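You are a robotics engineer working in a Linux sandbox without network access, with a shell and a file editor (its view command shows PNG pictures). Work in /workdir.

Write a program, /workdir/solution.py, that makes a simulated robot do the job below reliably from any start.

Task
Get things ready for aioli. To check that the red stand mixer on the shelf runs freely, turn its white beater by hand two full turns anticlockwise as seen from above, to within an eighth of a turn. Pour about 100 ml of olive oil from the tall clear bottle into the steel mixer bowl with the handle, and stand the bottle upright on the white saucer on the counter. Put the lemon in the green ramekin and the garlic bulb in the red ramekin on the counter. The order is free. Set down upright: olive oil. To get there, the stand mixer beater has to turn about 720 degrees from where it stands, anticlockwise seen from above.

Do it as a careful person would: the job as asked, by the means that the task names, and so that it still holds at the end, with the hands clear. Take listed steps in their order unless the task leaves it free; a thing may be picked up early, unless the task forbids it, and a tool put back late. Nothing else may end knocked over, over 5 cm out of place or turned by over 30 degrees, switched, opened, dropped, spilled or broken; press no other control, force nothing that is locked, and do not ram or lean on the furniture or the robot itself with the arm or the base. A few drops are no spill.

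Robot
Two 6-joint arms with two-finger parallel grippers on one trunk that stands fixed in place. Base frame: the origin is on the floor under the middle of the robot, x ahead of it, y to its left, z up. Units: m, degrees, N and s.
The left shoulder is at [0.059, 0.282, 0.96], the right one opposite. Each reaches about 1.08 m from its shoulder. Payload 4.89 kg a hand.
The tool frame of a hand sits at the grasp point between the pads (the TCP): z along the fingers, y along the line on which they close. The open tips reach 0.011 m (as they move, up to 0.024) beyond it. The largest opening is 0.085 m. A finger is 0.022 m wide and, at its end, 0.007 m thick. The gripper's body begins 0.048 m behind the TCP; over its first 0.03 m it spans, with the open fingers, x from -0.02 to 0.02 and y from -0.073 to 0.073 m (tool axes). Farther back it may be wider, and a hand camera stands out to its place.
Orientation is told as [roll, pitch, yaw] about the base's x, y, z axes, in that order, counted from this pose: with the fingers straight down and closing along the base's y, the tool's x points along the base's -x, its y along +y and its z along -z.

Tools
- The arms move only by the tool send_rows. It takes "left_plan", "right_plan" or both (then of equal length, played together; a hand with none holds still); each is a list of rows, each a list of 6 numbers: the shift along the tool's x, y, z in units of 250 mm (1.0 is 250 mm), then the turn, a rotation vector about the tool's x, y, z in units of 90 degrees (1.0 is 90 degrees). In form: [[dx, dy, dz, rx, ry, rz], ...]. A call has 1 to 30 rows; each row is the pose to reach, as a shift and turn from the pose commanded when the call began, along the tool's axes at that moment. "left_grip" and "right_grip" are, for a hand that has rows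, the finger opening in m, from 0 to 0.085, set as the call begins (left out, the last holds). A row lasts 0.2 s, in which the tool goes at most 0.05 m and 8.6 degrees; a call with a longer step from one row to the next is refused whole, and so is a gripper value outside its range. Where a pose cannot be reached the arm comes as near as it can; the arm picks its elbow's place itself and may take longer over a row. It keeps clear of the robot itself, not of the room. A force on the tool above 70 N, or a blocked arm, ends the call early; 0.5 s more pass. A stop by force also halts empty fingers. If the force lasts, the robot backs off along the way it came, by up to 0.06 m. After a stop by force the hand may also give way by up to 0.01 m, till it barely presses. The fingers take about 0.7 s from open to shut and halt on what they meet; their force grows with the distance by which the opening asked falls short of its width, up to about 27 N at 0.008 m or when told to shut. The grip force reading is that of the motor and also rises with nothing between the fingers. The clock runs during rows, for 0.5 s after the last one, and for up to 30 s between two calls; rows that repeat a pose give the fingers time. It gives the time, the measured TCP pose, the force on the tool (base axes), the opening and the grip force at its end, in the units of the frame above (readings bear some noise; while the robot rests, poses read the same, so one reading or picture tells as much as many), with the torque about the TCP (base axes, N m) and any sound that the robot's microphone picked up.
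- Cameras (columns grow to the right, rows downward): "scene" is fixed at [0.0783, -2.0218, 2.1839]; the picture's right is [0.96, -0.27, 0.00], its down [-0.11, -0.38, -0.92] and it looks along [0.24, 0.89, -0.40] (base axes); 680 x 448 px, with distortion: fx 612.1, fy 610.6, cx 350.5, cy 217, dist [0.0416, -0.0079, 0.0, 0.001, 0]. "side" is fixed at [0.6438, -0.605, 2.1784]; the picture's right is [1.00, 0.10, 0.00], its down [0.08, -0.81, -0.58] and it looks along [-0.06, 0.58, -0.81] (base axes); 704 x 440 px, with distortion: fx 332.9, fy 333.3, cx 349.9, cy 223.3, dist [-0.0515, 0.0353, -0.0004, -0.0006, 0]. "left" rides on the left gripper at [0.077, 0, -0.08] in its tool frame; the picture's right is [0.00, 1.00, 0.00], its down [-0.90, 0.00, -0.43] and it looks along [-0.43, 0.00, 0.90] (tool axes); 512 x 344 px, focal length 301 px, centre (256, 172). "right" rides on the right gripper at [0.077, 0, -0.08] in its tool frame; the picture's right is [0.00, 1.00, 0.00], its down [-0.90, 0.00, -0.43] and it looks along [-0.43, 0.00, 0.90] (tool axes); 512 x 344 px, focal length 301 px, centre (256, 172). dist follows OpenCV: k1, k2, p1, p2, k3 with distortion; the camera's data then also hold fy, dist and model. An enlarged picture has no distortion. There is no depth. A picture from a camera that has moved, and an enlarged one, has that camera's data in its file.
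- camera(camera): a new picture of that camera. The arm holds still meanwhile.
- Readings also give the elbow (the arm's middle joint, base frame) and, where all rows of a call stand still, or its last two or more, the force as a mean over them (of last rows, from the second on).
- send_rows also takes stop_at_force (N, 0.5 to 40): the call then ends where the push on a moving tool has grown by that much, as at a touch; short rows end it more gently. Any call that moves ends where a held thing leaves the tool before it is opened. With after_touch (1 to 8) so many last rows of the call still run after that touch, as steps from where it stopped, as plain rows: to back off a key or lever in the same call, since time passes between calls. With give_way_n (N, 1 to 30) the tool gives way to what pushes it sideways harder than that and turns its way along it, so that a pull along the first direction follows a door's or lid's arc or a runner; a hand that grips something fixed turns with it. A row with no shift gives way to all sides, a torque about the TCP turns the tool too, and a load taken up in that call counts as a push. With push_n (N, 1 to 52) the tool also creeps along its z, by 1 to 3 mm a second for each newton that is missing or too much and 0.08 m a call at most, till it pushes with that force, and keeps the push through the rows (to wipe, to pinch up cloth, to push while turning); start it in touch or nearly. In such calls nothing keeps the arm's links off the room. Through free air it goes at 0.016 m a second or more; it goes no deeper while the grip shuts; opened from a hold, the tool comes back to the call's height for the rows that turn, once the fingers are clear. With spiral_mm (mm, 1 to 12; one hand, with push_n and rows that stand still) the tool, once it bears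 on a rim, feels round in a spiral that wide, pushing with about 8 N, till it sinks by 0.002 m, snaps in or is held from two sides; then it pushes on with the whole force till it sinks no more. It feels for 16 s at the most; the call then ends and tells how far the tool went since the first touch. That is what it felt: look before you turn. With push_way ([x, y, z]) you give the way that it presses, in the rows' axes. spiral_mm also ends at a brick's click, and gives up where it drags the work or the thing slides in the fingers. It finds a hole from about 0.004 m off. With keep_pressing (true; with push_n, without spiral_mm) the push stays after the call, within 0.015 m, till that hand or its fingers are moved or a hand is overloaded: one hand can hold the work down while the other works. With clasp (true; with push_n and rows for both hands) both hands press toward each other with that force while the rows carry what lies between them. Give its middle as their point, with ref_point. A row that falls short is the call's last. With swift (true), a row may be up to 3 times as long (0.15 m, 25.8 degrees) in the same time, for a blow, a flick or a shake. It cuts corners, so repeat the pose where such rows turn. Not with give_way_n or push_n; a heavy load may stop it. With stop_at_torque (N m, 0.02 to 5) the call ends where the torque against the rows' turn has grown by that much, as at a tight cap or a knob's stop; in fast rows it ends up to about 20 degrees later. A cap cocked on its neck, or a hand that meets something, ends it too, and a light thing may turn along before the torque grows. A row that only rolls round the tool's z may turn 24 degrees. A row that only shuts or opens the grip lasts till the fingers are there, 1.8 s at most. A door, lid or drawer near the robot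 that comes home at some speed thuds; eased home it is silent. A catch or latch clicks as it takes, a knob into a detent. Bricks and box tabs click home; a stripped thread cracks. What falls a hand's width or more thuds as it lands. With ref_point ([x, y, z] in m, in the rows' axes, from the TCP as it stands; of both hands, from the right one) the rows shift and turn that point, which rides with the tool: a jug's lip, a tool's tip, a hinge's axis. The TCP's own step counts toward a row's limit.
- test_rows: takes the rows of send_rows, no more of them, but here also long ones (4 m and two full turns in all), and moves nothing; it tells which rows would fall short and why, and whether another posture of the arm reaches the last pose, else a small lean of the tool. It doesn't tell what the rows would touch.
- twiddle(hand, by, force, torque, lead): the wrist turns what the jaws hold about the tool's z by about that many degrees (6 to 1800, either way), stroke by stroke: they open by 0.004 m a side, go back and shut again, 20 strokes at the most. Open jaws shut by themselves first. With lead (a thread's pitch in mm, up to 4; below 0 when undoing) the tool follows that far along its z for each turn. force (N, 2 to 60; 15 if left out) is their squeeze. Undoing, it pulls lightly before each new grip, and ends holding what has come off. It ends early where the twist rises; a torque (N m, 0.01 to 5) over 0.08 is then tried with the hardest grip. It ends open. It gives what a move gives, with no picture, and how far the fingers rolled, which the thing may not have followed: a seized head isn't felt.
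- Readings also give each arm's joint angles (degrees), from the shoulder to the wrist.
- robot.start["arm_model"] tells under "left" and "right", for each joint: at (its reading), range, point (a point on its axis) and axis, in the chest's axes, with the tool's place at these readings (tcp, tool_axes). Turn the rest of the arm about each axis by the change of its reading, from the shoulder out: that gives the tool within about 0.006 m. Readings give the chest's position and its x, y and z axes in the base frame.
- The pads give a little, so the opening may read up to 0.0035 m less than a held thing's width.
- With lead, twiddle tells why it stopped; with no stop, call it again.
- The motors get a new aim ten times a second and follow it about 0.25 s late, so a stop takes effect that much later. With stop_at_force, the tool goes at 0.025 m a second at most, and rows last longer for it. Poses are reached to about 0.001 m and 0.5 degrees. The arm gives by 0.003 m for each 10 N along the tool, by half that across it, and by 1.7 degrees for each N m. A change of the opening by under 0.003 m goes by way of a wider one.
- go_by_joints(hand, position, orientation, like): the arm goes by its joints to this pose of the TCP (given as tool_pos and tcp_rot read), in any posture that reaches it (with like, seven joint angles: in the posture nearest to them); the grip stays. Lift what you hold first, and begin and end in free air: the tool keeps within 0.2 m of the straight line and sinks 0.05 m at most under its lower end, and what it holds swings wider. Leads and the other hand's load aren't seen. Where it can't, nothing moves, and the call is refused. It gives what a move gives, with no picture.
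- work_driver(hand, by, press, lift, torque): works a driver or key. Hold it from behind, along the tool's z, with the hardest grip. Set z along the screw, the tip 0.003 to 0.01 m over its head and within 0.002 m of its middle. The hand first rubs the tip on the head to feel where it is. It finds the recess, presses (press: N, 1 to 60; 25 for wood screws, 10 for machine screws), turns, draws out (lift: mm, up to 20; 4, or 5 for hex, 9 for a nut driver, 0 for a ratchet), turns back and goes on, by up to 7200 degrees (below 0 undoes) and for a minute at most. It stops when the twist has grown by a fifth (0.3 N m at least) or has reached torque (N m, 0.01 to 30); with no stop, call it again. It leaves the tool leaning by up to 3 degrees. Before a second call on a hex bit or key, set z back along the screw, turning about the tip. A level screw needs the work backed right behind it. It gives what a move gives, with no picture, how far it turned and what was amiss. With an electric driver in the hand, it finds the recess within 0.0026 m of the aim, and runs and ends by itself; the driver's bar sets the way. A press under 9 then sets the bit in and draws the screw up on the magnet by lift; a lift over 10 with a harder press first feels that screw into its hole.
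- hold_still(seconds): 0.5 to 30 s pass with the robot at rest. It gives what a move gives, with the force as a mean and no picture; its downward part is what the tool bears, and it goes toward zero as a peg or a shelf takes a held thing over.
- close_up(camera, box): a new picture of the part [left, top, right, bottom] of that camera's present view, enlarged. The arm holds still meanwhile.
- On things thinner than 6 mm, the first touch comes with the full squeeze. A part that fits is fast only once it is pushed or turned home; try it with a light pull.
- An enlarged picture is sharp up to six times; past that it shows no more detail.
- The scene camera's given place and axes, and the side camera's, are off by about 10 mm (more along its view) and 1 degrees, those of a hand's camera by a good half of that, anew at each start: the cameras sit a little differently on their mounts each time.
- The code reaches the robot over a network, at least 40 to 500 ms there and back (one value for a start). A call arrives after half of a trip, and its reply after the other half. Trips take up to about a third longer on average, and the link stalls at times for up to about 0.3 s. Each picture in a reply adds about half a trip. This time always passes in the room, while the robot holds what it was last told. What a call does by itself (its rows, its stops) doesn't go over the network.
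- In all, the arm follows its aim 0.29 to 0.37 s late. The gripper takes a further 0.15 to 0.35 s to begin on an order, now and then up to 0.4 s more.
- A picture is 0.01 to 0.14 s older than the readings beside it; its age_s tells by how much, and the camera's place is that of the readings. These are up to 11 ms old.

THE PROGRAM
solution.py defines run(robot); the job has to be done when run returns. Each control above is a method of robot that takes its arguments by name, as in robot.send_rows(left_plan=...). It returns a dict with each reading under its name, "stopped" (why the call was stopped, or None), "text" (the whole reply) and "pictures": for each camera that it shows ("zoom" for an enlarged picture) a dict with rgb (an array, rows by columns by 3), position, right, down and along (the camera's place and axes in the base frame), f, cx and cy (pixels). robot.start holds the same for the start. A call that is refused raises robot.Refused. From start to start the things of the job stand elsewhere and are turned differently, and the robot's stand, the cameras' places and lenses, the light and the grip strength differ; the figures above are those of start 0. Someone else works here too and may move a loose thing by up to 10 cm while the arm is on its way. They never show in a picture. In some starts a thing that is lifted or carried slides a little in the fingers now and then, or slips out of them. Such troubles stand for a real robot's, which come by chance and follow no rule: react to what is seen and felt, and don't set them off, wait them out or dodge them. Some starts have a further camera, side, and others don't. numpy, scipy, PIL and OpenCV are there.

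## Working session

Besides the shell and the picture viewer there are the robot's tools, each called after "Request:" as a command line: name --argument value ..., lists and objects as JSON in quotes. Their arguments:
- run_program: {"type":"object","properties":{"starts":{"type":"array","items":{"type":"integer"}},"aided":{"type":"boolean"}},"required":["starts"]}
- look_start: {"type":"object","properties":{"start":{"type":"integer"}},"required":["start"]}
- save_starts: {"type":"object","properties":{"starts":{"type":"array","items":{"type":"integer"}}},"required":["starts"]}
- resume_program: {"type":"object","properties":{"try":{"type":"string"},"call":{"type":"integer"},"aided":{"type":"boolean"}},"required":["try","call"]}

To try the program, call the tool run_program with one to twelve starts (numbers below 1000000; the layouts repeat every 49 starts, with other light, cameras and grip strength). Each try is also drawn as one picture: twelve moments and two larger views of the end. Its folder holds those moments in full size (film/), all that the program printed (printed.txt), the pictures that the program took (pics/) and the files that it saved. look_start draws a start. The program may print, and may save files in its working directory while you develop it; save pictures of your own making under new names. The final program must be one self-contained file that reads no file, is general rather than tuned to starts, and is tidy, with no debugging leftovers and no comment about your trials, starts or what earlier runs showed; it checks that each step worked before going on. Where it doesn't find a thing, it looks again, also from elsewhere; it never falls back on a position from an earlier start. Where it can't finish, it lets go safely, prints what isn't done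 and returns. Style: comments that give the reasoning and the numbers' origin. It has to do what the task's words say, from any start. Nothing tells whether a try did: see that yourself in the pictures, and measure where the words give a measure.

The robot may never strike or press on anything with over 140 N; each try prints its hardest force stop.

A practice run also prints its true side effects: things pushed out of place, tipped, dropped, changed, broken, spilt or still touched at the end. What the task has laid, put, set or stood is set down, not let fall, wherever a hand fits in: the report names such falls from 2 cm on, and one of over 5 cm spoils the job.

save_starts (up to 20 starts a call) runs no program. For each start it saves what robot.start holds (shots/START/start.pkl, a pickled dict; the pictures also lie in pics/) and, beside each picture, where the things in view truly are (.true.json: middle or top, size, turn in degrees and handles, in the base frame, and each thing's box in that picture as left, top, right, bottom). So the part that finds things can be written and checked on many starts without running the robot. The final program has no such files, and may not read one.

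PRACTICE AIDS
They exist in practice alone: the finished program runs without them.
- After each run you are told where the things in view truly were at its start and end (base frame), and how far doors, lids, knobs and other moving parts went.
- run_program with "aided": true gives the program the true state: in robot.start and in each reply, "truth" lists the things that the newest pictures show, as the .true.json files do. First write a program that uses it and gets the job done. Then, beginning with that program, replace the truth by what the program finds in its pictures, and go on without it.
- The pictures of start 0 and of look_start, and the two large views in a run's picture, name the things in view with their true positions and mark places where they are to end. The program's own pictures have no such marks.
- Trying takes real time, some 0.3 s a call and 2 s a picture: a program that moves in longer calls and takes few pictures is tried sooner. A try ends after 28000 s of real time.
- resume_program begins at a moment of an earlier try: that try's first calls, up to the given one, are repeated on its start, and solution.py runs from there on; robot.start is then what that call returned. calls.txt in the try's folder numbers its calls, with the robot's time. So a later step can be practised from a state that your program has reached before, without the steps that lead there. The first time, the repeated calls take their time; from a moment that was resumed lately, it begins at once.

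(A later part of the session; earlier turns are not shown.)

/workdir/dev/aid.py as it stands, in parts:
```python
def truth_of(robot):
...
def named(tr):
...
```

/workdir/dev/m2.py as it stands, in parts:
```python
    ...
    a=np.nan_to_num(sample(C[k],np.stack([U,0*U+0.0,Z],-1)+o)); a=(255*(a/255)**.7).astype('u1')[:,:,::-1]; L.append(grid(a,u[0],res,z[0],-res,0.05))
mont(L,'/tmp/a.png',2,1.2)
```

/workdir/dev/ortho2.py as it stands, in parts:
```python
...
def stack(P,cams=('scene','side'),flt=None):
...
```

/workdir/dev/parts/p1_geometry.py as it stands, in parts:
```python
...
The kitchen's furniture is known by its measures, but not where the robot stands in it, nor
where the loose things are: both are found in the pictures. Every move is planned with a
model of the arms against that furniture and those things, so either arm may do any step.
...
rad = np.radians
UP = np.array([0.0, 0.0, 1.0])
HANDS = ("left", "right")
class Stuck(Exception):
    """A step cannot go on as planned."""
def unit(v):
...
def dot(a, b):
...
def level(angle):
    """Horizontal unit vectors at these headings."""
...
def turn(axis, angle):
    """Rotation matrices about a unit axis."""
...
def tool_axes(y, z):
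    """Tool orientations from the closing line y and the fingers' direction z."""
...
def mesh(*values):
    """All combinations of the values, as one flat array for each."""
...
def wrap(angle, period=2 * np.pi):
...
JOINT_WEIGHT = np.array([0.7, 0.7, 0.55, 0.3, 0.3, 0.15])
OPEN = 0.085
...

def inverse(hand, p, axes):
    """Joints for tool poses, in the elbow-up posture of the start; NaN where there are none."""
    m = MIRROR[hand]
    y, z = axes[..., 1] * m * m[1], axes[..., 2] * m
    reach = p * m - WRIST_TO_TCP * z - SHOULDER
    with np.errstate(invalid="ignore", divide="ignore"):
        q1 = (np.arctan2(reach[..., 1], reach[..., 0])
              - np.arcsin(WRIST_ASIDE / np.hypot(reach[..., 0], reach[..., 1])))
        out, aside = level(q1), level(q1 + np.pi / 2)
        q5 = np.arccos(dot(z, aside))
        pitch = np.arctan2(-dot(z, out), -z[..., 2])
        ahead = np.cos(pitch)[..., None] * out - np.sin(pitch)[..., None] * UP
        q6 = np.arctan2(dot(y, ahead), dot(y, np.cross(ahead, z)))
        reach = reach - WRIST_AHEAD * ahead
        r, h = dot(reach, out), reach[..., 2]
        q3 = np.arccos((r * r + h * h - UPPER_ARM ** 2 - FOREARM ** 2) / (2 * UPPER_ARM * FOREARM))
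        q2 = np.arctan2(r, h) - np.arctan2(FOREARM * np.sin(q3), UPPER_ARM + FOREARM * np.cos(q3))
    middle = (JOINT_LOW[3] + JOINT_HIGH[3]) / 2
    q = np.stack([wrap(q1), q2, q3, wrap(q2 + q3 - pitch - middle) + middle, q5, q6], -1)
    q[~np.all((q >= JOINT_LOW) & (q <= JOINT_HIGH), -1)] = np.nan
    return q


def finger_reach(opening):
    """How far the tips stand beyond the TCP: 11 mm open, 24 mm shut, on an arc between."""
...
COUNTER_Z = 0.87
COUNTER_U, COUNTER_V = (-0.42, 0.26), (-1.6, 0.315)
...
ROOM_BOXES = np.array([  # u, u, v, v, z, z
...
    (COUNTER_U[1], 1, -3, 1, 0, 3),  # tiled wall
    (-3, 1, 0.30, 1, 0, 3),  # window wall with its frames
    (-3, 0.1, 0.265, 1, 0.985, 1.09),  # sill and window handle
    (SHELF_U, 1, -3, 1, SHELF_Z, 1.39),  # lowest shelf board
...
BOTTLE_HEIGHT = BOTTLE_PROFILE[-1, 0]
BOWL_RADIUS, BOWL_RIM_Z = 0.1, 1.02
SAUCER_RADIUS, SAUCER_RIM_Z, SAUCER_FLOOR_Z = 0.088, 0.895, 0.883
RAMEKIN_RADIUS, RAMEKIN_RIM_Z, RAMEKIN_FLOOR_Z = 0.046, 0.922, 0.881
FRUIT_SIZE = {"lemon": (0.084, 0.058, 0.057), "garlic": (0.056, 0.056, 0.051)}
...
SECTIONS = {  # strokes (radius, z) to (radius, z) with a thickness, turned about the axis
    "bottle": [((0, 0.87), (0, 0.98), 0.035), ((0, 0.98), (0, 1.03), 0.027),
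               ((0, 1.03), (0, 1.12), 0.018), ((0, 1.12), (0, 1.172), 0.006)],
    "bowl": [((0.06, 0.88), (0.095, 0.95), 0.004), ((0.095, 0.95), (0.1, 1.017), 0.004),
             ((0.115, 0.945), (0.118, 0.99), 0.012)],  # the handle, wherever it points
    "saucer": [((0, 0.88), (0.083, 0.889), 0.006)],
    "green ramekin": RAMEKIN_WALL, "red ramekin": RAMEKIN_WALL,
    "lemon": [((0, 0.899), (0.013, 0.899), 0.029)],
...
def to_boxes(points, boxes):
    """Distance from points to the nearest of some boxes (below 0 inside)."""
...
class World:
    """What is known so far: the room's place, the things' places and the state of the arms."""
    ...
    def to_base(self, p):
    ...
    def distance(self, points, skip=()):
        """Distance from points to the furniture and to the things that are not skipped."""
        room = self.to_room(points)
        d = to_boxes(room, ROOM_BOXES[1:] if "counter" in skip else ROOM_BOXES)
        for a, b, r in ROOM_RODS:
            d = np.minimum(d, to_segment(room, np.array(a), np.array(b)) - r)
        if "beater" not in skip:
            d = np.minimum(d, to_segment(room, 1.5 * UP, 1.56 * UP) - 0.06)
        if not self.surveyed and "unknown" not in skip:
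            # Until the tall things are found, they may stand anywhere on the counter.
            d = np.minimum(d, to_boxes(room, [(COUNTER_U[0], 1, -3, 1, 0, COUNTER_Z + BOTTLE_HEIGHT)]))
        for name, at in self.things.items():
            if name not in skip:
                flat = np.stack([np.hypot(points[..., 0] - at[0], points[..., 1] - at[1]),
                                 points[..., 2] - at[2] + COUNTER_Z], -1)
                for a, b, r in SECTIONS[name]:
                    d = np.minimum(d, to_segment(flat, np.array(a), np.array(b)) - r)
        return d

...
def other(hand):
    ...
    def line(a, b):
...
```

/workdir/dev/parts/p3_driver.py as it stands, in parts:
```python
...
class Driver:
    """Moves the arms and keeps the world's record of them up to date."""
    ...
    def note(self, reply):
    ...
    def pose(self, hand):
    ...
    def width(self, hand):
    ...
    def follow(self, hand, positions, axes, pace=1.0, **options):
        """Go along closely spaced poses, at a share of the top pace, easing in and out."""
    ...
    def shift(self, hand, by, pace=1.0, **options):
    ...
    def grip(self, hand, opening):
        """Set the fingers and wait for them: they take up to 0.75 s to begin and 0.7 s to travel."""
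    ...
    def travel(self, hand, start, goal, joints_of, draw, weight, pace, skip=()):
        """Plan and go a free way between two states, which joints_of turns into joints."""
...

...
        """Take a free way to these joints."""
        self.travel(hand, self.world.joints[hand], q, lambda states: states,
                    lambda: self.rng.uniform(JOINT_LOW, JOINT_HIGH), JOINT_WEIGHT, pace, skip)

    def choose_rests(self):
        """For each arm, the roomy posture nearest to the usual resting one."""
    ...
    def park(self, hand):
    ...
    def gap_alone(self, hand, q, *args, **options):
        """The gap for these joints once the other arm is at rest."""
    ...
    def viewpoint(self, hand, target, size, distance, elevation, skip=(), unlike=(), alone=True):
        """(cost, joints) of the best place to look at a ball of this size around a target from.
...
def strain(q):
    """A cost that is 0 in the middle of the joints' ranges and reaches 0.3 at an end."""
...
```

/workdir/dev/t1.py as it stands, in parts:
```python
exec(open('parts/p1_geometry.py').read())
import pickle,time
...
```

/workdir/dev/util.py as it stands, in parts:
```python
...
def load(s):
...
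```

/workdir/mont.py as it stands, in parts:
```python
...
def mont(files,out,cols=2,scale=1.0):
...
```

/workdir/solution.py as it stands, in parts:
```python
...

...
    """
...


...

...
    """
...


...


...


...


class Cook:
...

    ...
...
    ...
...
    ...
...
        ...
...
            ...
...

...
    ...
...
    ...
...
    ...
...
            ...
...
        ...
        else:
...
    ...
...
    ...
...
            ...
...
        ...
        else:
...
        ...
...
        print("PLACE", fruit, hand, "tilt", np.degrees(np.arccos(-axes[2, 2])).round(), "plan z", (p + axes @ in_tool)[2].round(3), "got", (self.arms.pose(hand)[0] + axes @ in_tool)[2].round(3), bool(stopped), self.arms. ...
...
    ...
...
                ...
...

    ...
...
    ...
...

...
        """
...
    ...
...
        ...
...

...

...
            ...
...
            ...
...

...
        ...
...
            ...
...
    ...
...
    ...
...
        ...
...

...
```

```bash
cd /workdir/dev; python3 - <<'E'
s=open('parts/p1_geometry.py').read()
s=s.replace(''' The fifth
# joint's range holds for either sign: the sign tells the wrist's two postures apart.''','')
s=s.replace('''def inverse(hand, p, axes, wrist=1):
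    """Joints for tool poses, elbow up, the fifth with the sign of wrist; NaN where there are none."""''','''def inverse(hand, p, axes):
    """Joints for tool poses, in the elbow-up posture of the start; NaN where there are none."""''')
s=s.replace("pitch = np.arctan2(-wrist * dot(z, out), -wrist * z[..., 2])","pitch = np.arctan2(-dot(z, out), -z[..., 2])")
s=s.replace("    q[..., 4] *= wrist\n","")
s=s.replace("SAUCER_FLOOR_Z = 0.088, 0.895, 0.886","SAUCER_FLOOR_Z = 0.088, 0.895, 0.883")
open('parts/p1_geometry.py','w').write(s)
s=open('parts/p3_driver.py').read()
s=s.replace("    q = np.where(np.arange(6) == 4, np.abs(q), q)\n","")
open('parts/p3_driver.py','w').write(s)
E
cat > parts/p4_job.py <<'E'

# -------------------------------------------------------------------------------- the job
# Where a thing is looked at: the height of its middle and the radius of a ball around it.
SIGHTS = {"lemon": (0.898, 0.045), "garlic": (0.893, 0.035), "green ramekin": (0.91, 0.05),
          "red ramekin": (0.91, 0.05), "saucer": (0.89, 0.09), "bowl": (1.0, 0.1), "bottle": (0.99, 0.06)}
FRUIT_WAIST = {"lemon": 0.0285, "garlic": 0.021}  # height of the widest part over the counter
FRUIT_AHEAD = 0.005  # of the TCP: the tips then reach 13 mm past its widest part
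HOVER = 0.09

BEATER_RADIUS, WIRE_RADIUS = 0.052, 0.0045  # to the middle of the frame's wire; of that wire
BEATER_PUSH_Z = 1.549  # a fingertip (22 mm tall) at this height meets the top wire all along
STROKE_END = rad(316)
TIP_WIDTH = 0.016  # of the two shut fingers

GRIP_HEIGHT = 0.085  # over the bottle's foot: on its straight part, near its centre of mass
OIL_WEIGHT = 0.00091 * 9.81  # N per ml
OIL_WANTED = 100
SAFE_TILT, FIRST_TILT, LAST_TILT = rad(55), rad(85), rad(115)
# The spout's height at each tilt: as low as lets the bottle's shoulder clear the bowl's rim.
SPOUT_Z = (rad([55, 75, 95, 115]), [1.21, 1.14, 1.085, 1.055])


def stroke_path(angles):
    """Where the fingertips' middle goes (ahead, aside of the axis) to bring a wing to these angles.

    The angles count anticlockwise from the fingers' direction. Up to 180 degrees the side of the
    finger sweeps the wing's outer wire along; from there on its end pushes the wing away, first
    with its right corner and past 270 degrees with its left one.
    """
    wing = np.stack([np.cos(angles), np.sin(angles)], -1)
    behind = WIRE_RADIUS * np.stack([np.sin(angles), -np.cos(angles)], -1)
    sweep = BEATER_RADIUS * wing + [0.014, WIRE_RADIUS + TIP_WIDTH / 2]
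    corner = np.interp(angles, rad([255, 285]), [TIP_WIDTH / 2, -TIP_WIDTH / 2])
    radius = np.interp(angles, rad([255, 285]), [0.038, 0.029])
    push = radius[:, None] * wing + behind + corner[:, None] * [0, 1]
    return np.where((angles <= np.pi)[:, None], sweep, push)


def bottle_axes(heading, pitch, swing=0.0, tilt=0.0):
    """Tool axes that hold the bottle from the side, camera below, the fingers pitched down.

    The bottle's top is tilted toward the direction that lies swing to the left of the heading.
    """
    heading, swing, tilt = np.broadcast_arrays(heading, swing, tilt)
    upright = tool_axes(level(heading + np.pi / 2), np.cos(pitch) * level(heading) - np.sin(pitch) * UP)
    return turn(level(heading + swing + np.pi / 2), tilt) @ upright


def bottle_balls(pitch):
    """The held bottle as balls in the tool frame."""
    heights = np.array([0.03, 0.065, 0.1, 0.135, 0.17, 0.205, 0.245, 0.275, 0.3])
    radii = [0.04, 0.037, 0.037, 0.032, 0.025, 0.017, 0.019, 0.008, 0.008]
    return np.column_stack([np.outer(heights - GRIP_HEIGHT, UP) @ bottle_axes(0.0, pitch), radii])


def pour_states(bowl, heading, swing, short, tilt):
    """States (x, y, z, heading, tilt) with the spout over the bowl, short of its middle."""
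    heading, swing, short, tilt = np.broadcast_arrays(heading, swing, short, tilt)
    toward = level(heading + swing)
    spout = bowl * [1, 1, 0] - short[..., None] * toward + np.interp(tilt, *SPOUT_Z)[..., None] * UP
    along = np.sin(tilt)[..., None] * toward + np.cos(tilt)[..., None] * UP
    return np.concatenate([spout - (BOTTLE_HEIGHT - GRIP_HEIGHT) * along,
                           heading[..., None], tilt[..., None]], -1)


def merit(gap, q, enough):
    """How good a run of poses (first axis) is: its least gap, up to enough, less its strain."""
    return np.minimum(gap.min(0), enough) - 0.02 * strain(q).max(0)


class Cook:
    """The steps of the job."""

    def __init__(self, robot):
        self.robot = robot
        self.world = World()
        self.arms = Driver(robot, self.world)
        self.lemon_heading = 0.0
        self.turned = None  # the beater's angle in the room, counted on through the turns
        self.beater_goal = None
        self.full_weight, self.poured = None, 0.0

    # ------------------------------------------------------------------------- looking
    def picture(self, hand):
        return View(self.robot.camera(camera=hand)["pictures"][hand])

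    def look(self, target, size, distance, elevation, hands=HANDS, skip=(), unlike=(), alone=True):
        """Bring a hand's camera to a good place and take a picture of the target."""
        options = {hand: self.arms.viewpoint(hand, target, size, distance, elevation, skip, unlike, alone)
                   for hand in hands}
        hand = min(options, key=lambda h: options[h][0])
        if not np.isfinite(options[hand][0]):
            return None
        if alone:
            self.arms.park(other(hand))
        self.arms.go(hand, options[hand][1])
        return self.picture(hand)

    def look_at(self, name, hands=HANDS, unlike=(), alone=True):
        height, size = SIGHTS[name]
        target = self.world.things[name] * [1, 1, 0] + height * UP
        elevation = (15, 55) if name == "bottle" else (40, 90)
        distance = (0.24, 0.4) if name in ("bottle", "bowl", "saucer") else (0.2, 0.36)
        return self.look(target, size, distance, elevation, hands, (name,), unlike, alone)

    # ---------------------------------------------------------------------- the beater
    def beater_poses(self, heading, tips, drop=0.0):
        """Poses with level, shut fingers whose tips are at (ahead, aside) of the beater's axis."""
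        ahead, aside = level(heading), level(heading + np.pi / 2)
        p = (self.world.origin + (BEATER_PUSH_Z - drop) * UP
             + (tips[:, :1] - finger_reach(0)) * ahead + tips[:, 1:] * aside)
        return p, np.broadcast_to(tool_axes(aside, ahead), (len(p), 3, 3))

    def plan_beater(self):
        """The hand and heading that leave the most room all through a stroke."""
        tips = np.vstack([stroke_path(np.linspace(rad(105), STROKE_END, 12)), [(-0.09, 0.07), (-0.09, -0.04)]])
        best = (0.0, None, None)
        for hand in HANDS:
            for slant in rad(np.arange(-50, 51, 5)):
                heading = self.world.yaw + slant
                q = np.vstack([inverse(hand, *self.beater_poses(heading, tips)),
                               inverse(hand, *self.beater_poses(heading, np.array([[-0.16, 0]]), 0.04))])
                gap = self.arms.gap_alone(hand, q, ("beater",), 0.0)
                score = merit(gap, q, 0.03) + 0.1 * np.minimum(gap, 0.04).mean() - 0.002 * abs(slant)
                if gap.min() > 0.004 and score > best[0]:
                    best = score, hand, heading
        if best[1] is None:
            raise Stuck("neither arm reaches the beater")
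        return best[1:]

    def turn_beater(self):
        """Push the beater round with a fingertip, half a turn a stroke, and read its angle after each."""
        hand, heading = self.plan_beater()
        self.arms.park(other(hand))
        self.arms.grip(hand, 0.0)
        (watch,), (axes,) = self.beater_poses(heading, np.array([[-0.16, 0]]), 0.04)
        self.arms.go(hand, inverse(hand, watch, axes))
        for _ in range(14):
            seen = self.read_beater(hand)
            # The frame looks the same every half turn; a stroke ends far nearer than that to its aim.
            self.turned = seen if self.turned is None else self.turned + wrap(seen - self.turned, np.pi)
            if self.beater_goal is None:
                self.beater_goal = self.turned + 4 * np.pi
            missing = self.beater_goal - self.turned
            if abs(missing) < rad(10):
                return f"the beater has turned {720 - np.degrees(missing):.0f} degrees"
            self.stroke(hand, heading, missing)
            self.arms.line(hand, watch, axes)
        raise Stuck("the beater does not follow the finger")

    def stroke(self, hand, heading, missing):
        """One push on the nearer wing, by at most the missing angle; mirrored if that is below 0."""
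        way = np.sign(missing)
        wing = wrap(way * (self.turned + self.world.yaw - heading) - rad(208), np.pi) + rad(208)
        end = min(STROKE_END, wing + abs(missing))
        angles = np.linspace(wing - rad(15), end, 300)
        tips = stroke_path(angles)
        if wing < np.pi:  # come in well to the side of the wire
            tips[:, 1] += 0.012 * np.clip(1 - (angles - angles[0]) / rad(20), 0, 1)
        ends = np.array([(-0.085, tips[0, 1]), (-0.085, tips[-1, 1])])
        (before, after), _ = self.beater_poses(heading, ends * [1, way])
        p, axes = self.beater_poses(heading, tips * [1, way])
        self.arms.line(hand, before, axes[0])
        # The beater takes under 2 N; much more means that the finger is on something else.
        stopped = self.arms.line(hand, p[0], stop_at_force=10) or self.arms.follow(hand, p, axes, stop_at_force=10)
        if stopped:
            at = (self.arms.pose(hand)[0] - self.world.origin) @ level(heading + np.pi / 2)
            after = self.beater_poses(heading, np.array([[-0.085, at]]))[0][0]
            end = max(wing, angles[np.argmin(np.linalg.norm(p - self.arms.pose(hand)[0], axis=1))])
        self.turned += way * (end - wing)
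        self.arms.line(hand, after, pace=0.5)

    # ---------------------------------------------------------------- lemon and garlic
    def plan_pick(self, hand, fruit):
        """(merit, TCP, axes) of the best grip from above or aslant, across the lemon's length."""
        closing = (self.lemon_heading + rad([82, 90, 98, -82, -90, -98]) if fruit == "lemon"
                   else rad(np.arange(0, 360, 15)))
        closing, tilt, lean = mesh(closing, rad(np.arange(-60, 61, 10)), rad([-12, 0, 12]))
        y = level(closing)
        axes = turn(level(closing - np.pi / 2), lean) @ turn(y, tilt) @ tool_axes(y, -UP)
        p = self.world.things[fruit] + FRUIT_WAIST[fruit] * UP - FRUIT_AHEAD * axes[..., 2]
        way = np.concatenate([p - np.linspace(0, HOVER, 5)[:, None, None] * axes[..., 2], [p + HOVER * UP]])
        q = inverse(hand, way, np.broadcast_to(axes, way.shape + (3,)))
        # The tips come near the counter in any grip, so the things around count apart from it.
        gap = self.arms.gap_alone(hand, q, (fruit,), OPEN, None)
        around = self.arms.gap_alone(hand, q, (fruit, "counter"), OPEN, None)
        score = merit(np.where(gap < 0.002, -1, around), q, 0.03) - 0.008 * np.abs(tilt) - 0.03 * np.abs(lean)
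        if fruit == "lemon":
            score -= 0.03 * np.abs(np.cos(closing - self.lemon_heading))
        score -= 0.001 * np.nan_to_num(np.linalg.norm((q[-2] - self.world.joints[hand]) * JOINT_WEIGHT, axis=1))
        best = np.argmax(score)
        return score[best], p[best], axes[best]

    def plan_place(self, hand, fruit, cup, in_tool):
        """(merit, TCP, axes) that bring the fruit, held at in_tool, lowest into the ramekin."""
        closing, tilt, over = mesh(rad(np.arange(0, 360, 15)), rad(np.arange(-60, 61, 7.5)), [0, 0.008, 0.016, 0.026])
        y = level(closing)
        axes = turn(y, tilt) @ tool_axes(y, -UP)
        p = (self.world.things[cup] * [1, 1, 0] - axes @ in_tool
             + (RAMEKIN_FLOOR_Z + FRUIT_WAIST[fruit] + over)[:, None] * UP)
        way = p + np.linspace(0, HOVER - 0.02, 3)[:, None, None] * UP
        q = inverse(hand, way, np.broadcast_to(axes, way.shape + (3,)))
        opening = FRUIT_SIZE[fruit][1]
        around = self.arms.gap_alone(hand, q, (fruit, cup, "counter"), opening + 0.01, None)
        rim = self.arms.gap_alone(hand, q[0], (fruit,), opening - 0.004, None)
        score = merit(np.where(rim < -0.001, -1, around), q, 0.025) - 0.008 * np.abs(tilt) - 0.4 * over
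        score -= 0.001 * np.nan_to_num(np.linalg.norm((q[-1] - self.world.joints[hand]) * JOINT_WEIGHT, axis=1))
        best = np.argmax(score)
        return score[best], p[best], axes[best]

    def pick(self, hand, fruit):
        """Take the fruit up. False if the fingers missed it."""
        self.arms.grip(hand, OPEN)
        for _ in range(5):
            score, p, axes = self.plan_pick(hand, fruit)
            if score < -0.02:
                raise Stuck(f"there is no room to grip the {fruit}")
            self.arms.go(hand, inverse(hand, p - HOVER * axes[:, 2], axes))
            # It may have been moved while the arm was on its way.
            planned, heading = self.world.things[fruit], self.lemon_heading
            self.locate(fruit, hand, self.picture(hand))
            moved = self.world.things[fruit] - planned
            if (np.linalg.norm(moved) < 0.012 and abs(wrap(self.lemon_heading - heading, np.pi)) < rad(12)
                    and np.linalg.norm(self.arms.pose(hand)[0] - p + HOVER * axes[:, 2]) < 0.01):
                break
        else:
            raise Stuck(f"the {fruit} does not stay where it is seen")
        p = p + moved
        self.arms.line(hand, p - 0.05 * axes[:, 2], pace=0.5)
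        if not self.arms.line(hand, p, stop_at_force=5):
            self.arms.grip(hand, 0.0)
        if not self.holds(hand, fruit):
            self.arms.grip(hand, OPEN)
            self.arms.line(hand, p - HOVER * axes[:, 2], pace=0.5)
            return False
        self.world.load[hand] = np.array([(0, 0, FRUIT_AHEAD, FRUIT_SIZE[fruit][0] / 2)])
        self.arms.shift(hand, HOVER * UP, pace=0.4)
        return self.holds(hand, fruit)

    def holds(self, hand, name):
        """Whether the fingers stand as far apart as that thing is wide."""
        low, high = (0.055, 0.074) if name == "bottle" else (0.035, 0.074)
        return low < self.arms.width(hand) < high

    def place(self, hand, fruit, cup):
        """Lower the fruit into the ramekin until it touches, and let go. False if it was lost."""
        in_tool = np.array([0, 0, FRUIT_AHEAD])
        for _ in range(5):
            score, p, axes = self.plan_place(hand, fruit, cup, in_tool)
            if score < -0.03:
                raise Stuck(f"the {cup} is out of reach")
            self.arms.go(hand, inverse(hand, p + (HOVER - 0.02) * UP, axes), pace=0.6, skip=(fruit,))
            if not self.holds(hand, fruit):
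                return False
            planned = self.world.things[cup]
            self.locate(cup, hand, self.picture(hand))
            moved = self.world.things[cup] - planned
            if np.linalg.norm(moved) < 0.012 and np.linalg.norm(self.arms.pose(hand)[0] - p - (HOVER - 0.02) * UP) < 0.01:
                break
        else:
            raise Stuck(f"the {cup} does not stay where it is seen")
        p = p + moved
        self.arms.line(hand, p + 0.055 * UP, pace=0.4)
        stopped = self.arms.line(hand, p - 0.004 * UP, stop_at_force=3)
        print("PLACE", fruit, hand, "tilt", np.degrees(np.arccos(-axes[2, 2])).round(), "plan z", (p + axes @ in_tool)[2].round(3), "got", (self.arms.pose(hand)[0] + axes @ in_tool)[2].round(3), bool(stopped), self.arms.width(hand), self.arms.readings[hand + "_wrist_force"])  #DEV
        # Only a little wider: the ramekin's wall is close behind the fingers.
        self.arms.grip(hand, self.arms.width(hand) + 0.009)
        self.world.load[hand] = None
        self.world.things[fruit] = self.world.things[cup] + (RAMEKIN_FLOOR_Z - COUNTER_Z) * UP
        self.arms.line(hand, p + 0.025 * UP, pace=0.15)
        self.arms.line(hand, p + (HOVER - 0.02) * UP, pace=0.5)
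        return True

    def put_in(self, fruit, cup):
        for _ in range(4):
            in_tool = np.array([0, 0, FRUIT_AHEAD])
            hand = max(HANDS, key=lambda h: min(self.plan_pick(h, fruit)[0], self.plan_place(h, fruit, cup, in_tool)[0]))
            self.arms.park(other(hand))
            self.locate(cup, hand)
            self.locate(fruit, hand)
            if self.pick(hand, fruit) and self.place(hand, fruit, cup):
                if self.lies_in(fruit, cup, hand):
                    return f"the {fruit} is in the {cup}"
            self.world.load[hand] = None
            self.arms.grip(hand, OPEN)
        raise Stuck(f"the {fruit} does not stay in the fingers or in the {cup}")

    # ------------------------------------------------------------------------- the oil
    def plan_side_grip(self, hand, pitch, foot):
        """(merit, heading) for coming level to the bottle, or leaving it, where its foot is."""
        heading = rad(np.arange(-180, 180, 5))
        p = foot + GRIP_HEIGHT * UP
        way = np.concatenate([p - np.linspace(0, HOVER, 4)[:, None, None] * level(heading),
                              [p + 0.06 * UP + 0 * level(heading)]])
        q = inverse(hand, way, np.broadcast_to(bottle_axes(heading, pitch), way.shape + (3,)))
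        score = merit(self.arms.gap_alone(hand, q, ("bottle",), OPEN, None), q, 0.035)
        score -= 0.002 * np.nan_to_num(np.abs(q[0, :, 4] - np.pi / 2))
        return score.max(), heading[np.argmax(score)]

    def plan_pour(self, hand, pitch):
        """(merit, heading, swing, short) for pouring.

        A roll about the fingers' heading (a swing of 90 degrees) is best: the pads then bear the
        bottle's weight flat on, not by friction.
        """
        heading, side, skew, short = mesh(rad(np.arange(-180, 180, 10)), [1, -1], rad([-36, -18, 0, 18, 36]), [0.005, 0.025])
        swing = side * np.pi / 2 + skew
        states = pour_states(self.world.things["bowl"], heading, swing, short, SPOUT_Z[0][:, None])
        q = inverse(hand, states[..., :3], bottle_axes(heading, pitch, swing, states[..., 4]))
        gap = self.arms.gap_alone(hand, q, ("bottle",), 0.069, bottle_balls(pitch))
        score = merit(gap, q, 0.03) - 0.012 * np.abs(skew) - 0.2 * short
        best = np.argmax(score)
        return score[best], heading[best], swing[best], short[best]

    def saucer_floor(self):
        return self.world.things["saucer"] + (SAUCER_FLOOR_Z - COUNTER_Z) * UP

    def carry(self, hand, pitch, swing, goal):
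        """Take the bottle to a state (x, y, z, heading, tilt), never tilted so far that it runs."""
        p, axes = self.arms.commanded[hand]
        along = axes @ bottle_axes(0.0, pitch)[2]
        tilt = np.arccos(np.clip(along[2], -1, 1))
        if tilt > rad(5):
            axes = turn(unit(np.cross(along, UP)), tilt) @ axes
        heading = goal[3] + wrap(np.arctan2(axes[1, 2], axes[0, 2]) - goal[3])
        start = np.array([*p, heading, tilt if tilt > rad(5) else 0.0])
        low = np.minimum(start, goal) - [0.25, 0.25, 0, 1, 0]
        high = np.maximum(start, goal) + [0.25, 0.25, 0.2, 1, 0]
        self.arms.travel(hand, start, goal,
                         lambda s: inverse(hand, s[:, :3], bottle_axes(s[:, 3], pitch, swing, s[:, 4])),
                         lambda: self.arms.rng.uniform(low, high), np.array([1, 1, 1, 0.3, 0.3]), 0.5)
        if not self.holds(hand, "bottle"):
            raise Stuck("the bottle has slipped out of the fingers")

    def weigh(self, hand, seconds):
        """What the hand bears. The mean's noise is about 0.16 N over the root of the seconds."""
        return -self.arms.note(self.robot.hold_still(seconds=seconds))[hand + "_mean force"][2]

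    def take_bottle(self, hand, pitch):
        self.arms.grip(hand, OPEN)
        for _ in range(5):
            self.locate("bottle", hand)
            foot = self.world.things["bottle"]
            score, heading = self.plan_side_grip(hand, pitch, foot)
            if score < -0.005:
                raise Stuck("there is no room to grip the bottle")
            axes = bottle_axes(heading, pitch)
            self.arms.go(hand, inverse(hand, foot + GRIP_HEIGHT * UP - HOVER * level(heading), axes))
            self.locate("bottle", hand, self.picture(hand))
            if np.linalg.norm(self.world.things["bottle"] - foot) > 0.012:
                continue
            # A little short of its axis, so that the palm stays clear of the glass.
            p = self.world.things["bottle"] + GRIP_HEIGHT * UP - 0.003 * level(heading)
            self.arms.line(hand, p - 0.06 * level(heading), pace=0.4)
            self.picture(hand)  #DEV
            if not self.arms.line(hand, p, stop_at_force=2.5):
                self.arms.grip(hand, 0.0)
            if self.holds(hand, "bottle"):
                del self.world.things["bottle"]
                self.world.load[hand] = bottle_balls(pitch)
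                self.arms.shift(hand, 0.06 * UP, pace=0.3)
                return
            self.arms.grip(hand, OPEN)
            self.arms.line(hand, p - HOVER * level(heading), pace=0.4)
        raise Stuck("the fingers do not get round the bottle")

    def pour(self, hand, pitch):
        """Pour by weight: most of it in one go, then the rest in short, timed runs."""
        if self.full_weight is None:
            self.full_weight = self.weigh(hand, 30)
        self.picture(hand)  #DEV
        score, heading, swing, short = self.plan_pour(hand, pitch)
        print("POUR", hand, np.degrees([pitch, heading, swing]).round(), short, round(score, 3), self.full_weight)  #DEV
        if score < -0.015:
            raise Stuck("the bowl is out of reach")
        bowl = self.world.things["bowl"]
        self.carry(hand, pitch, swing, pour_states(bowl, heading, swing, short, SAFE_TILT))
        self.look_at("bowl", (other(hand),), alone=False)  #DEV
        self.arms.park(other(hand))  #DEV
        self.robot.close_up(camera="scene", box=[0, 0, 680, 448])  #DEV
        tilt = SAFE_TILT

        def tip_to(angle):
            nonlocal tilt
            states = pour_states(bowl, heading, swing, short, np.linspace(tilt, angle, 200))
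            stopped = self.arms.follow(hand, states[:, :3], bottle_axes(heading, pitch, swing, states[:, 4]), 0.6)
            tilt = angle
            if stopped or not self.holds(hand, "bottle"):
                raise Stuck(stopped or "the bottle has slipped out of the fingers")

        def poured(seconds):
            return (self.full_weight - self.weigh(hand, seconds)) / OIL_WEIGHT

        tip_to(FIRST_TILT)
        log = []
        for _ in range(40):
            amount = poured(3)
            log.append((self.arms.readings["clock"], amount))
            print("  flow", np.degrees(tilt).round(), log[-1], self.arms.readings[hand + "_ft_torque"])  #DEV
            if amount > 80:
                break
            if amount < 20 and tilt < LAST_TILT - 0.01:
                tip_to(tilt + rad(5))
        tip_to(SAFE_TILT)
        self.poured = poured(30)
        print("POURED", self.poured)  #DEV
        return swing

    def stand_bottle(self, hand, pitch, swing):
        """Lower the bottle onto the saucer until it bears, let go and back out."""
        foot = self.saucer_floor()
        score, heading = self.plan_side_grip(hand, pitch, foot)
        p = foot + GRIP_HEIGHT * UP - 0.003 * level(heading)
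        self.carry(hand, pitch, swing, np.array([*(p + 0.06 * UP), heading, 0.0]))
        self.picture(hand)  #DEV
        self.look_at("saucer", (other(hand),), alone=False)  #DEV
        self.arms.park(other(hand))  #DEV
        stopped = self.arms.line(hand, p - 0.02 * UP, stop_at_force=4)
        print("STAND", stopped is not None, self.arms.pose(hand)[0] - p)  #DEV
        self.arms.grip(hand, OPEN)
        self.world.load[hand] = None
        self.world.things["bottle"] = foot
        self.arms.shift(hand, -HOVER * level(heading), pace=0.3)
        self.picture(hand)  #DEV

    def oil(self):
        def worst(option):
            return min(self.plan_side_grip(*option, self.world.things["bottle"])[0], self.plan_pour(*option)[0],
                       self.plan_side_grip(*option, self.saucer_floor())[0]) - 0.02 * option[1]

        hand, pitch = max(((h, p) for h in HANDS for p in rad([22, 29])), key=worst)
        self.arms.park(other(hand))
        self.locate("saucer", hand)
        self.locate("bowl", hand)
        self.take_bottle(hand, pitch)
        swing = self.pour(hand, pitch)
        self.stand_bottle(hand, pitch, swing)
        self.locate("bottle", hand)
        return f"{self.poured:.0f} ml of oil are in the bowl and the bottle stands on the saucer"
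E
python3 - <<'E'
s=open('/workdir/dev/parts/p1_geometry.py').read()
s=s.replace("    (COUNTER_U[0], 1, -3, 1, 0, COUNTER_Z),\n","    (COUNTER_U[0], 1, -3, 1, 0, COUNTER_Z),  # the counter comes first\n")
s=s.replace("d = to_boxes(room, ROOM_BOXES)","d = to_boxes(room, ROOM_BOXES[1:] if \"counter\" in skip else ROOM_BOXES)")
open('/workdir/dev/parts/p1_geometry.py','w').write(s)
s=open('/workdir/dev/parts/p3_driver.py').read()
s=s.replace("def go(self, hand, q, pace=1.0):","def go(self, hand, q, pace=1.0, skip=()):").replace("JOINT_WEIGHT, pace)","JOINT_WEIGHT, pace, skip)")
open('/workdir/dev/parts/p3_driver.py','w').write(s)
E
cat > aided.py <<'E'
import pickle,time,traceback
class View:
    def __init__(s,pic): s.__dict__.update(pic)
class Aided(Cook):
    log=[]; tag=''
    def picture(s,hand):
        r=s.robot.camera(camera=hand); v=View(r['pictures'][hand]); v.truth=named(r['truth'])
        s.log.append(dict(tag=s.tag,hand=hand,pic=r['pictures'][hand],truth=v.truth,pose=s.arms.pose(hand),width=s.arms.width(hand),joints=dict(s.world.joints),load=s.world.load[hand] is not None,clock=s.arms.readings['clock']))
        s.see(v.truth); return v
    def see(s,T):
        for n in SECTIONS:
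            if n in T:
                c=np.array(T[n]['centre']); key=(tuple(c),T[n].get('tilt'))
                if n in s.last and (np.linalg.norm(c-s.last[n])>0.004): print('   moved',n,s.last[n],'->',c,T[n].get('tilt'),'t',s.arms.readings['clock'],s.tag)
                s.last[n]=c
    def read_beater(s,hand):
        s.tag='beater'; a=s.picture(hand).truth['beater']['now']; print('beater',a, None if s.turned is None else np.degrees(s.turned)-90); return rad(90+a)
    def locate(s,name,hand,view=None):
        s.tag=name+(' near' if view else ''); 
        if view is not None: s.log[-1]['tag']=s.tag
        view=view or s.look_at(name,(hand,))
        if name=='bottle' and not s.tag.endswith('near'): view=s.look_at(name,(hand,),unlike=[view.position])
        t=view.truth[name]; s.world.things[name]=np.array(t['centre'][:2]+[t['foot_top_z'][0] if name in FRUIT_SIZE else COUNTER_Z])
        if name=='lemon': s.lemon_heading=rad(t['yaw'])
        s.tag='other'
    def lies_in(s,fruit,cup,hand):
        s.tag='check '+fruit; s.arms.grip(hand,OPEN); v=s.look_at(cup,(hand,)); print('IN',fruit,np.array(v.truth[fruit]['centre'])-v.truth[cup]['centre'],v.truth[fruit]['tilt'],v.truth[fruit]['foot_top_z']); return True
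def run(robot):
    np.set_printoptions(precision=3,suppress=True); t0=time.time()
    c=Aided(robot); W=c.world; T=truth_of(robot); c.last={}; c.see(T)
    b=np.array(T['beater']['centre']); W.origin=b*[1,1,0]; W.yaw=-np.pi/2 if b[1]<-0.5 else 0.
    try:
        c.arms.choose_rests(); c.tag='survey'
        for u,v in((-0.3,-0.6),(0.08,-0.3),(-0.27,-0.15),(-0.25,0.1)):
            c.look(W.to_base([u,v,0.9]),0.15,(0.42,0.6),(45,90))
        for n in SECTIONS: W.things[n]=np.array(T[n]['centre'][:2]+[COUNTER_Z])
        c.lemon_heading=rad(T['lemon']['yaw']); W.surveyed=True
        c.tag='beater far'; v=c.look(W.origin+1.51*UP,0.06,(0.28,0.4),(-10,15),skip=('beater',)); c.look(W.origin+1.51*UP,0.06,(0.28,0.4),(-10,15),skip=('beater',),unlike=[v.position])
        print(c.turn_beater(),time.time()-t0)
        print(c.put_in('lemon','green ramekin'),time.time()-t0); print(c.put_in('garlic','red ramekin'),time.time()-t0); print(c.oil(),time.time()-t0)
        for h in HANDS: c.arms.park(h)
    except Exception: traceback.print_exc(file=__import__('sys').stdout)
    pickle.dump(dict(start=robot.start,log=c.log,origin=W.origin,yaw=W.yaw),open('views.pkl','wb'))
E
cd ..; cat dev/parts/p1_geometry.py dev/parts/p3_driver.py dev/parts/p4_job.py dev/aid.py dev/aided.py > solution.py
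```

```text
(no output)
```

Request:
run_program --starts '[0]' --aided true

```text
start 0: the program ran to its end; ended at 464 s after 146 calls; force stops 0; side effects: none; picture: runs/009_start0/film.png
truly, at the start (base frame, m): stand mixer beater middle [0.85, 0.27, 1.526], turned to 0.0 degrees (shut 0.0, open 180.0); olive oil bottle middle [0.467, 0.194, 1.022], turned 75.0 degrees; mixer bowl middle [0.591, 0.41, 0.945], turned 31.0 degrees; saucer middle [0.558, -0.117, 0.882], turned -84.0 degrees; lemon middle [0.485, -0.353, 0.898], turned -48.0 degrees; ramekin middle [0.729, -0.055, 0.896], turned 2.0 degrees; garlic bulb middle [0.469, 0.067, 0.896], turned -69.0 degrees; ramekin middle [1.044, -0.024, 0.896], turned -167.0 degrees; drinking water tap spout middle [0.76, 0.135, 1.039], turned to 0.0 degrees (shut 0.0, open 60.0); mixer plug middle [0.831, 0.476, 1.416], turned 90.0 degrees
truly, at the end (base frame, m): stand mixer beater middle [0.85, 0.27, 1.526], turned to 719.2 degrees (shut 0.0, open 180.0); olive oil bottle middle [0.558, -0.118, 1.036], turned 32.0 degrees; mixer bowl middle [0.591, 0.41, 0.945], turned 31.0 degrees; saucer middle [0.558, -0.117, 0.882], turned -84.0 degrees; lemon middle [0.729, -0.054, 0.932], turned -14.0 degrees; ramekin middle [0.728, -0.054, 0.896], turned 3.0 degrees; garlic bulb middle [1.052, -0.021, 0.909], turned -14.0 degrees; ramekin middle [1.044, -0.024, 0.896], turned -167.0 degrees
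truly, parts that move: stand mixer beater turns from 0 (shut) to 180 (open) degrees: 0 at the start, 0 to 719.2 on the way, 719.2 at the end; drinking water tap spout turns from 0 (shut) to 60 (open) degrees: 0 at the start, 0 to 0 on the way, 0 at the end; stand mixer head turns from 0 (shut) to 50 (open) degrees: -0 at the start, -0 to -0 on the way, -0 at the end; stand mixer speed dial turns from 0 (shut) to 120 (open) degrees: 0 at the start, 0 to 0 on the way, 0 at the end; drinking water tap lever turns from 0 (shut) to 40 (open) degrees: 0 at the start, 0 to 0 on the way, 0 at the end; corner cupboard drawer slides from 0 (shut) to 470 (open) mm: 0 at the start, 0 to 0 on the way, 0 at the end
beater 0.0 None
beater 39.6 46.0
beater 221.7 226.0
beater 403.1 406.0
beater 581.0 586.0
beater 719.2 720.0
the beater has turned 719 degrees 291.46747279167175
   moved lemon [ 0.485 -0.353  0.898] -> [ 0.729 -0.055  0.98 ] 1 t 161.3 other
PLACE lemon right tilt 0.0 plan z 0.91 got 0.931 True 0.0542 [0.1, 0.2, -2.0]
   moved lemon [ 0.729 -0.055  0.98 ] -> [ 0.729 -0.054  0.932] 7 t 179.9 check lemon
IN lemon [0.001 0.    0.036] 7 [0.898, 0.966]
the lemon is in the green ramekin 433.0184919834137
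   moved garlic [0.469 0.067 0.896] -> [ 1.04  -0.028  0.991] 52 t 218.3 other
PLACE garlic right tilt 53.0 plan z 0.918 got 0.933 True 0.0575 [0.5, -0.3, 0.4]
   moved garlic [ 1.04  -0.028  0.991] -> [ 1.052 -0.021  0.909] 27 t 237.1 check garlic
IN garlic [0.008 0.003 0.013] 27 [0.868, 0.949]
the garlic is in the red ramekin 578.7544267177582
   moved bottle [0.467 0.194 1.022] -> [0.467 0.195 1.082] 0 t 320.2 other
POUR left [22.  0. 90.] 0.005 0.027 6.69
   moved bottle [0.467 0.195 1.082] -> [0.595 0.28  1.123] 55 t 331.1 other
  flow 85.0 (344.0, 8.961476851385116) [0.0, 0.03, 0.03]
  flow 90.0 (349.7, -3.360553819269344) [-0.07, 0.02, 0.0]
  flow 95.0 (355.3, 11.201846064231445) [-0.11, 0.03, -0.01]
  flow 100.0 (361.0, 29.124799767001676) [-0.13, 0.04, 0.01]
  flow 100.0 (364.9, 35.845907405540466) [-0.09, 0.0, 0.02]
  flow 100.0 (368.8, 34.72572279911735) [-0.14, 0.02, 0.04]
  flow 100.0 (372.7, 62.73033795969581) [-0.09, 0.03, 0.03]
  flow 100.0 (376.6, 51.52849189546437) [-0.12, 0.02, 0.04]
  flow 100.0 (380.5, 45.9275688633487) [-0.12, 0.05, 0.01]
  flow 100.0 (384.4, 68.33126099181149) [-0.11, 0.04, -0.01]
  flow 100.0 (388.3, 80.65329166246605) [-0.14, 0.04, 0.01]
POURED 87.37439930100483
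   moved bottle [0.595 0.28  1.123] -> [ 0.558 -0.116  1.095] 0 t 428.6 other
STAND True [-0.001 -0.001  0.002]
   moved bottle [ 0.558 -0.117  1.095] -> [ 0.558 -0.118  1.036] 0 t 446.4 other
87 ml of oil are in the bowl and the bottle stands on the saucer 1932.6964797973633
```

```bash
cd /workdir; cat $(ls -d runs/* | tail -1)/printed.txt | cut -c1-170 | head -70
```

```text
beater 0.0 None
beater 39.6 46.0
beater 221.7 226.0
beater 403.1 406.0
beater 581.0 586.0
beater 719.2 720.0
the beater has turned 719 degrees 291.46747279167175
   moved lemon [ 0.485 -0.353  0.898] -> [ 0.729 -0.055  0.98 ] 1 t 161.3 other
PLACE lemon right tilt 0.0 plan z 0.91 got 0.931 True 0.0542 [0.1, 0.2, -2.0]
   moved lemon [ 0.729 -0.055  0.98 ] -> [ 0.729 -0.054  0.932] 7 t 179.9 check lemon
IN lemon [0.001 0.    0.036] 7 [0.898, 0.966]
the lemon is in the green ramekin 433.0184919834137
   moved garlic [0.469 0.067 0.896] -> [ 1.04  -0.028  0.991] 52 t 218.3 other
PLACE garlic right tilt 53.0 plan z 0.918 got 0.933 True 0.0575 [0.5, -0.3, 0.4]
   moved garlic [ 1.04  -0.028  0.991] -> [ 1.052 -0.021  0.909] 27 t 237.1 check garlic
IN garlic [0.008 0.003 0.013] 27 [0.868, 0.949]
the garlic is in the red ramekin 578.7544267177582
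   moved bottle [0.467 0.194 1.022] -> [0.467 0.195 1.082] 0 t 320.2 other
POUR left [22.  0. 90.] 0.005 0.027 6.69
   moved bottle [0.467 0.195 1.082] -> [0.595 0.28  1.123] 55 t 331.1 other
  flow 85.0 (344.0, 8.961476851385116) [0.0, 0.03, 0.03]
  flow 90.0 (349.7, -3.360553819269344) [-0.07, 0.02, 0.0]
  flow 95.0 (355.3, 11.201846064231445) [-0.11, 0.03, -0.01]
  flow 100.0 (361.0, 29.124799767001676) [-0.13, 0.04, 0.01]
  flow 100.0 (364.9, 35.845907405540466) [-0.09, 0.0, 0.02]
  flow 100.0 (368.8, 34.72572279911735) [-0.14, 0.02, 0.04]
  flow 100.0 (372.7, 62.73033795969581) [-0.09, 0.03, 0.03]
  flow 100.0 (376.6, 51.52849189546437) [-0.12, 0.02, 0.04]
  flow 100.0 (380.5, 45.9275688633487) [-0.12, 0.05, 0.01]
  flow 100.0 (384.4, 68.33126099181149) [-0.11, 0.04, -0.01]
  flow 100.0 (388.3, 80.65329166246605) [-0.14, 0.04, 0.01]
POURED 87.37439930100483
   moved bottle [0.595 0.28  1.123] -> [ 0.558 -0.116  1.095] 0 t 428.6 other
STAND True [-0.001 -0.001  0.002]
   moved bottle [ 0.558 -0.117  1.095] -> [ 0.558 -0.118  1.036] 0 t 446.4 other
87 ml of oil are in the bowl and the bottle stands on the saucer 1932.6964797973633
```

```bash
cd /workdir/dev; cat > sheet.py <<'E'
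from util import *
d=pickle.load(open(sys.argv[1]+'/views.pkl','rb')); L=d['log']
idx=eval(sys.argv[2]) if len(sys.argv)>2 else range(len(L))
ims=[]
for i in idx:
    if i>=len(L): continue
    e=L[i]; im=np.ascontiguousarray(e['pic']['rgb'][:,:,::-1]); cv2.putText(im,f"{i} {e['tag']} {e['hand'][0]}",(5,335),0,0.8,(0,255,255),2); ims.append(im)
mont(ims,'/tmp/a.png',int(sys.argv[3]) if len(sys.argv)>3 else 5,float(sys.argv[4]) if len(sys.argv)>4 else 0.6); print(len(L))
E
python3 sheet.py ../runs/009_start0 "[0,1,2,3,4,5]+list(range(12,45))" 6 0.52
```

```text
35
```

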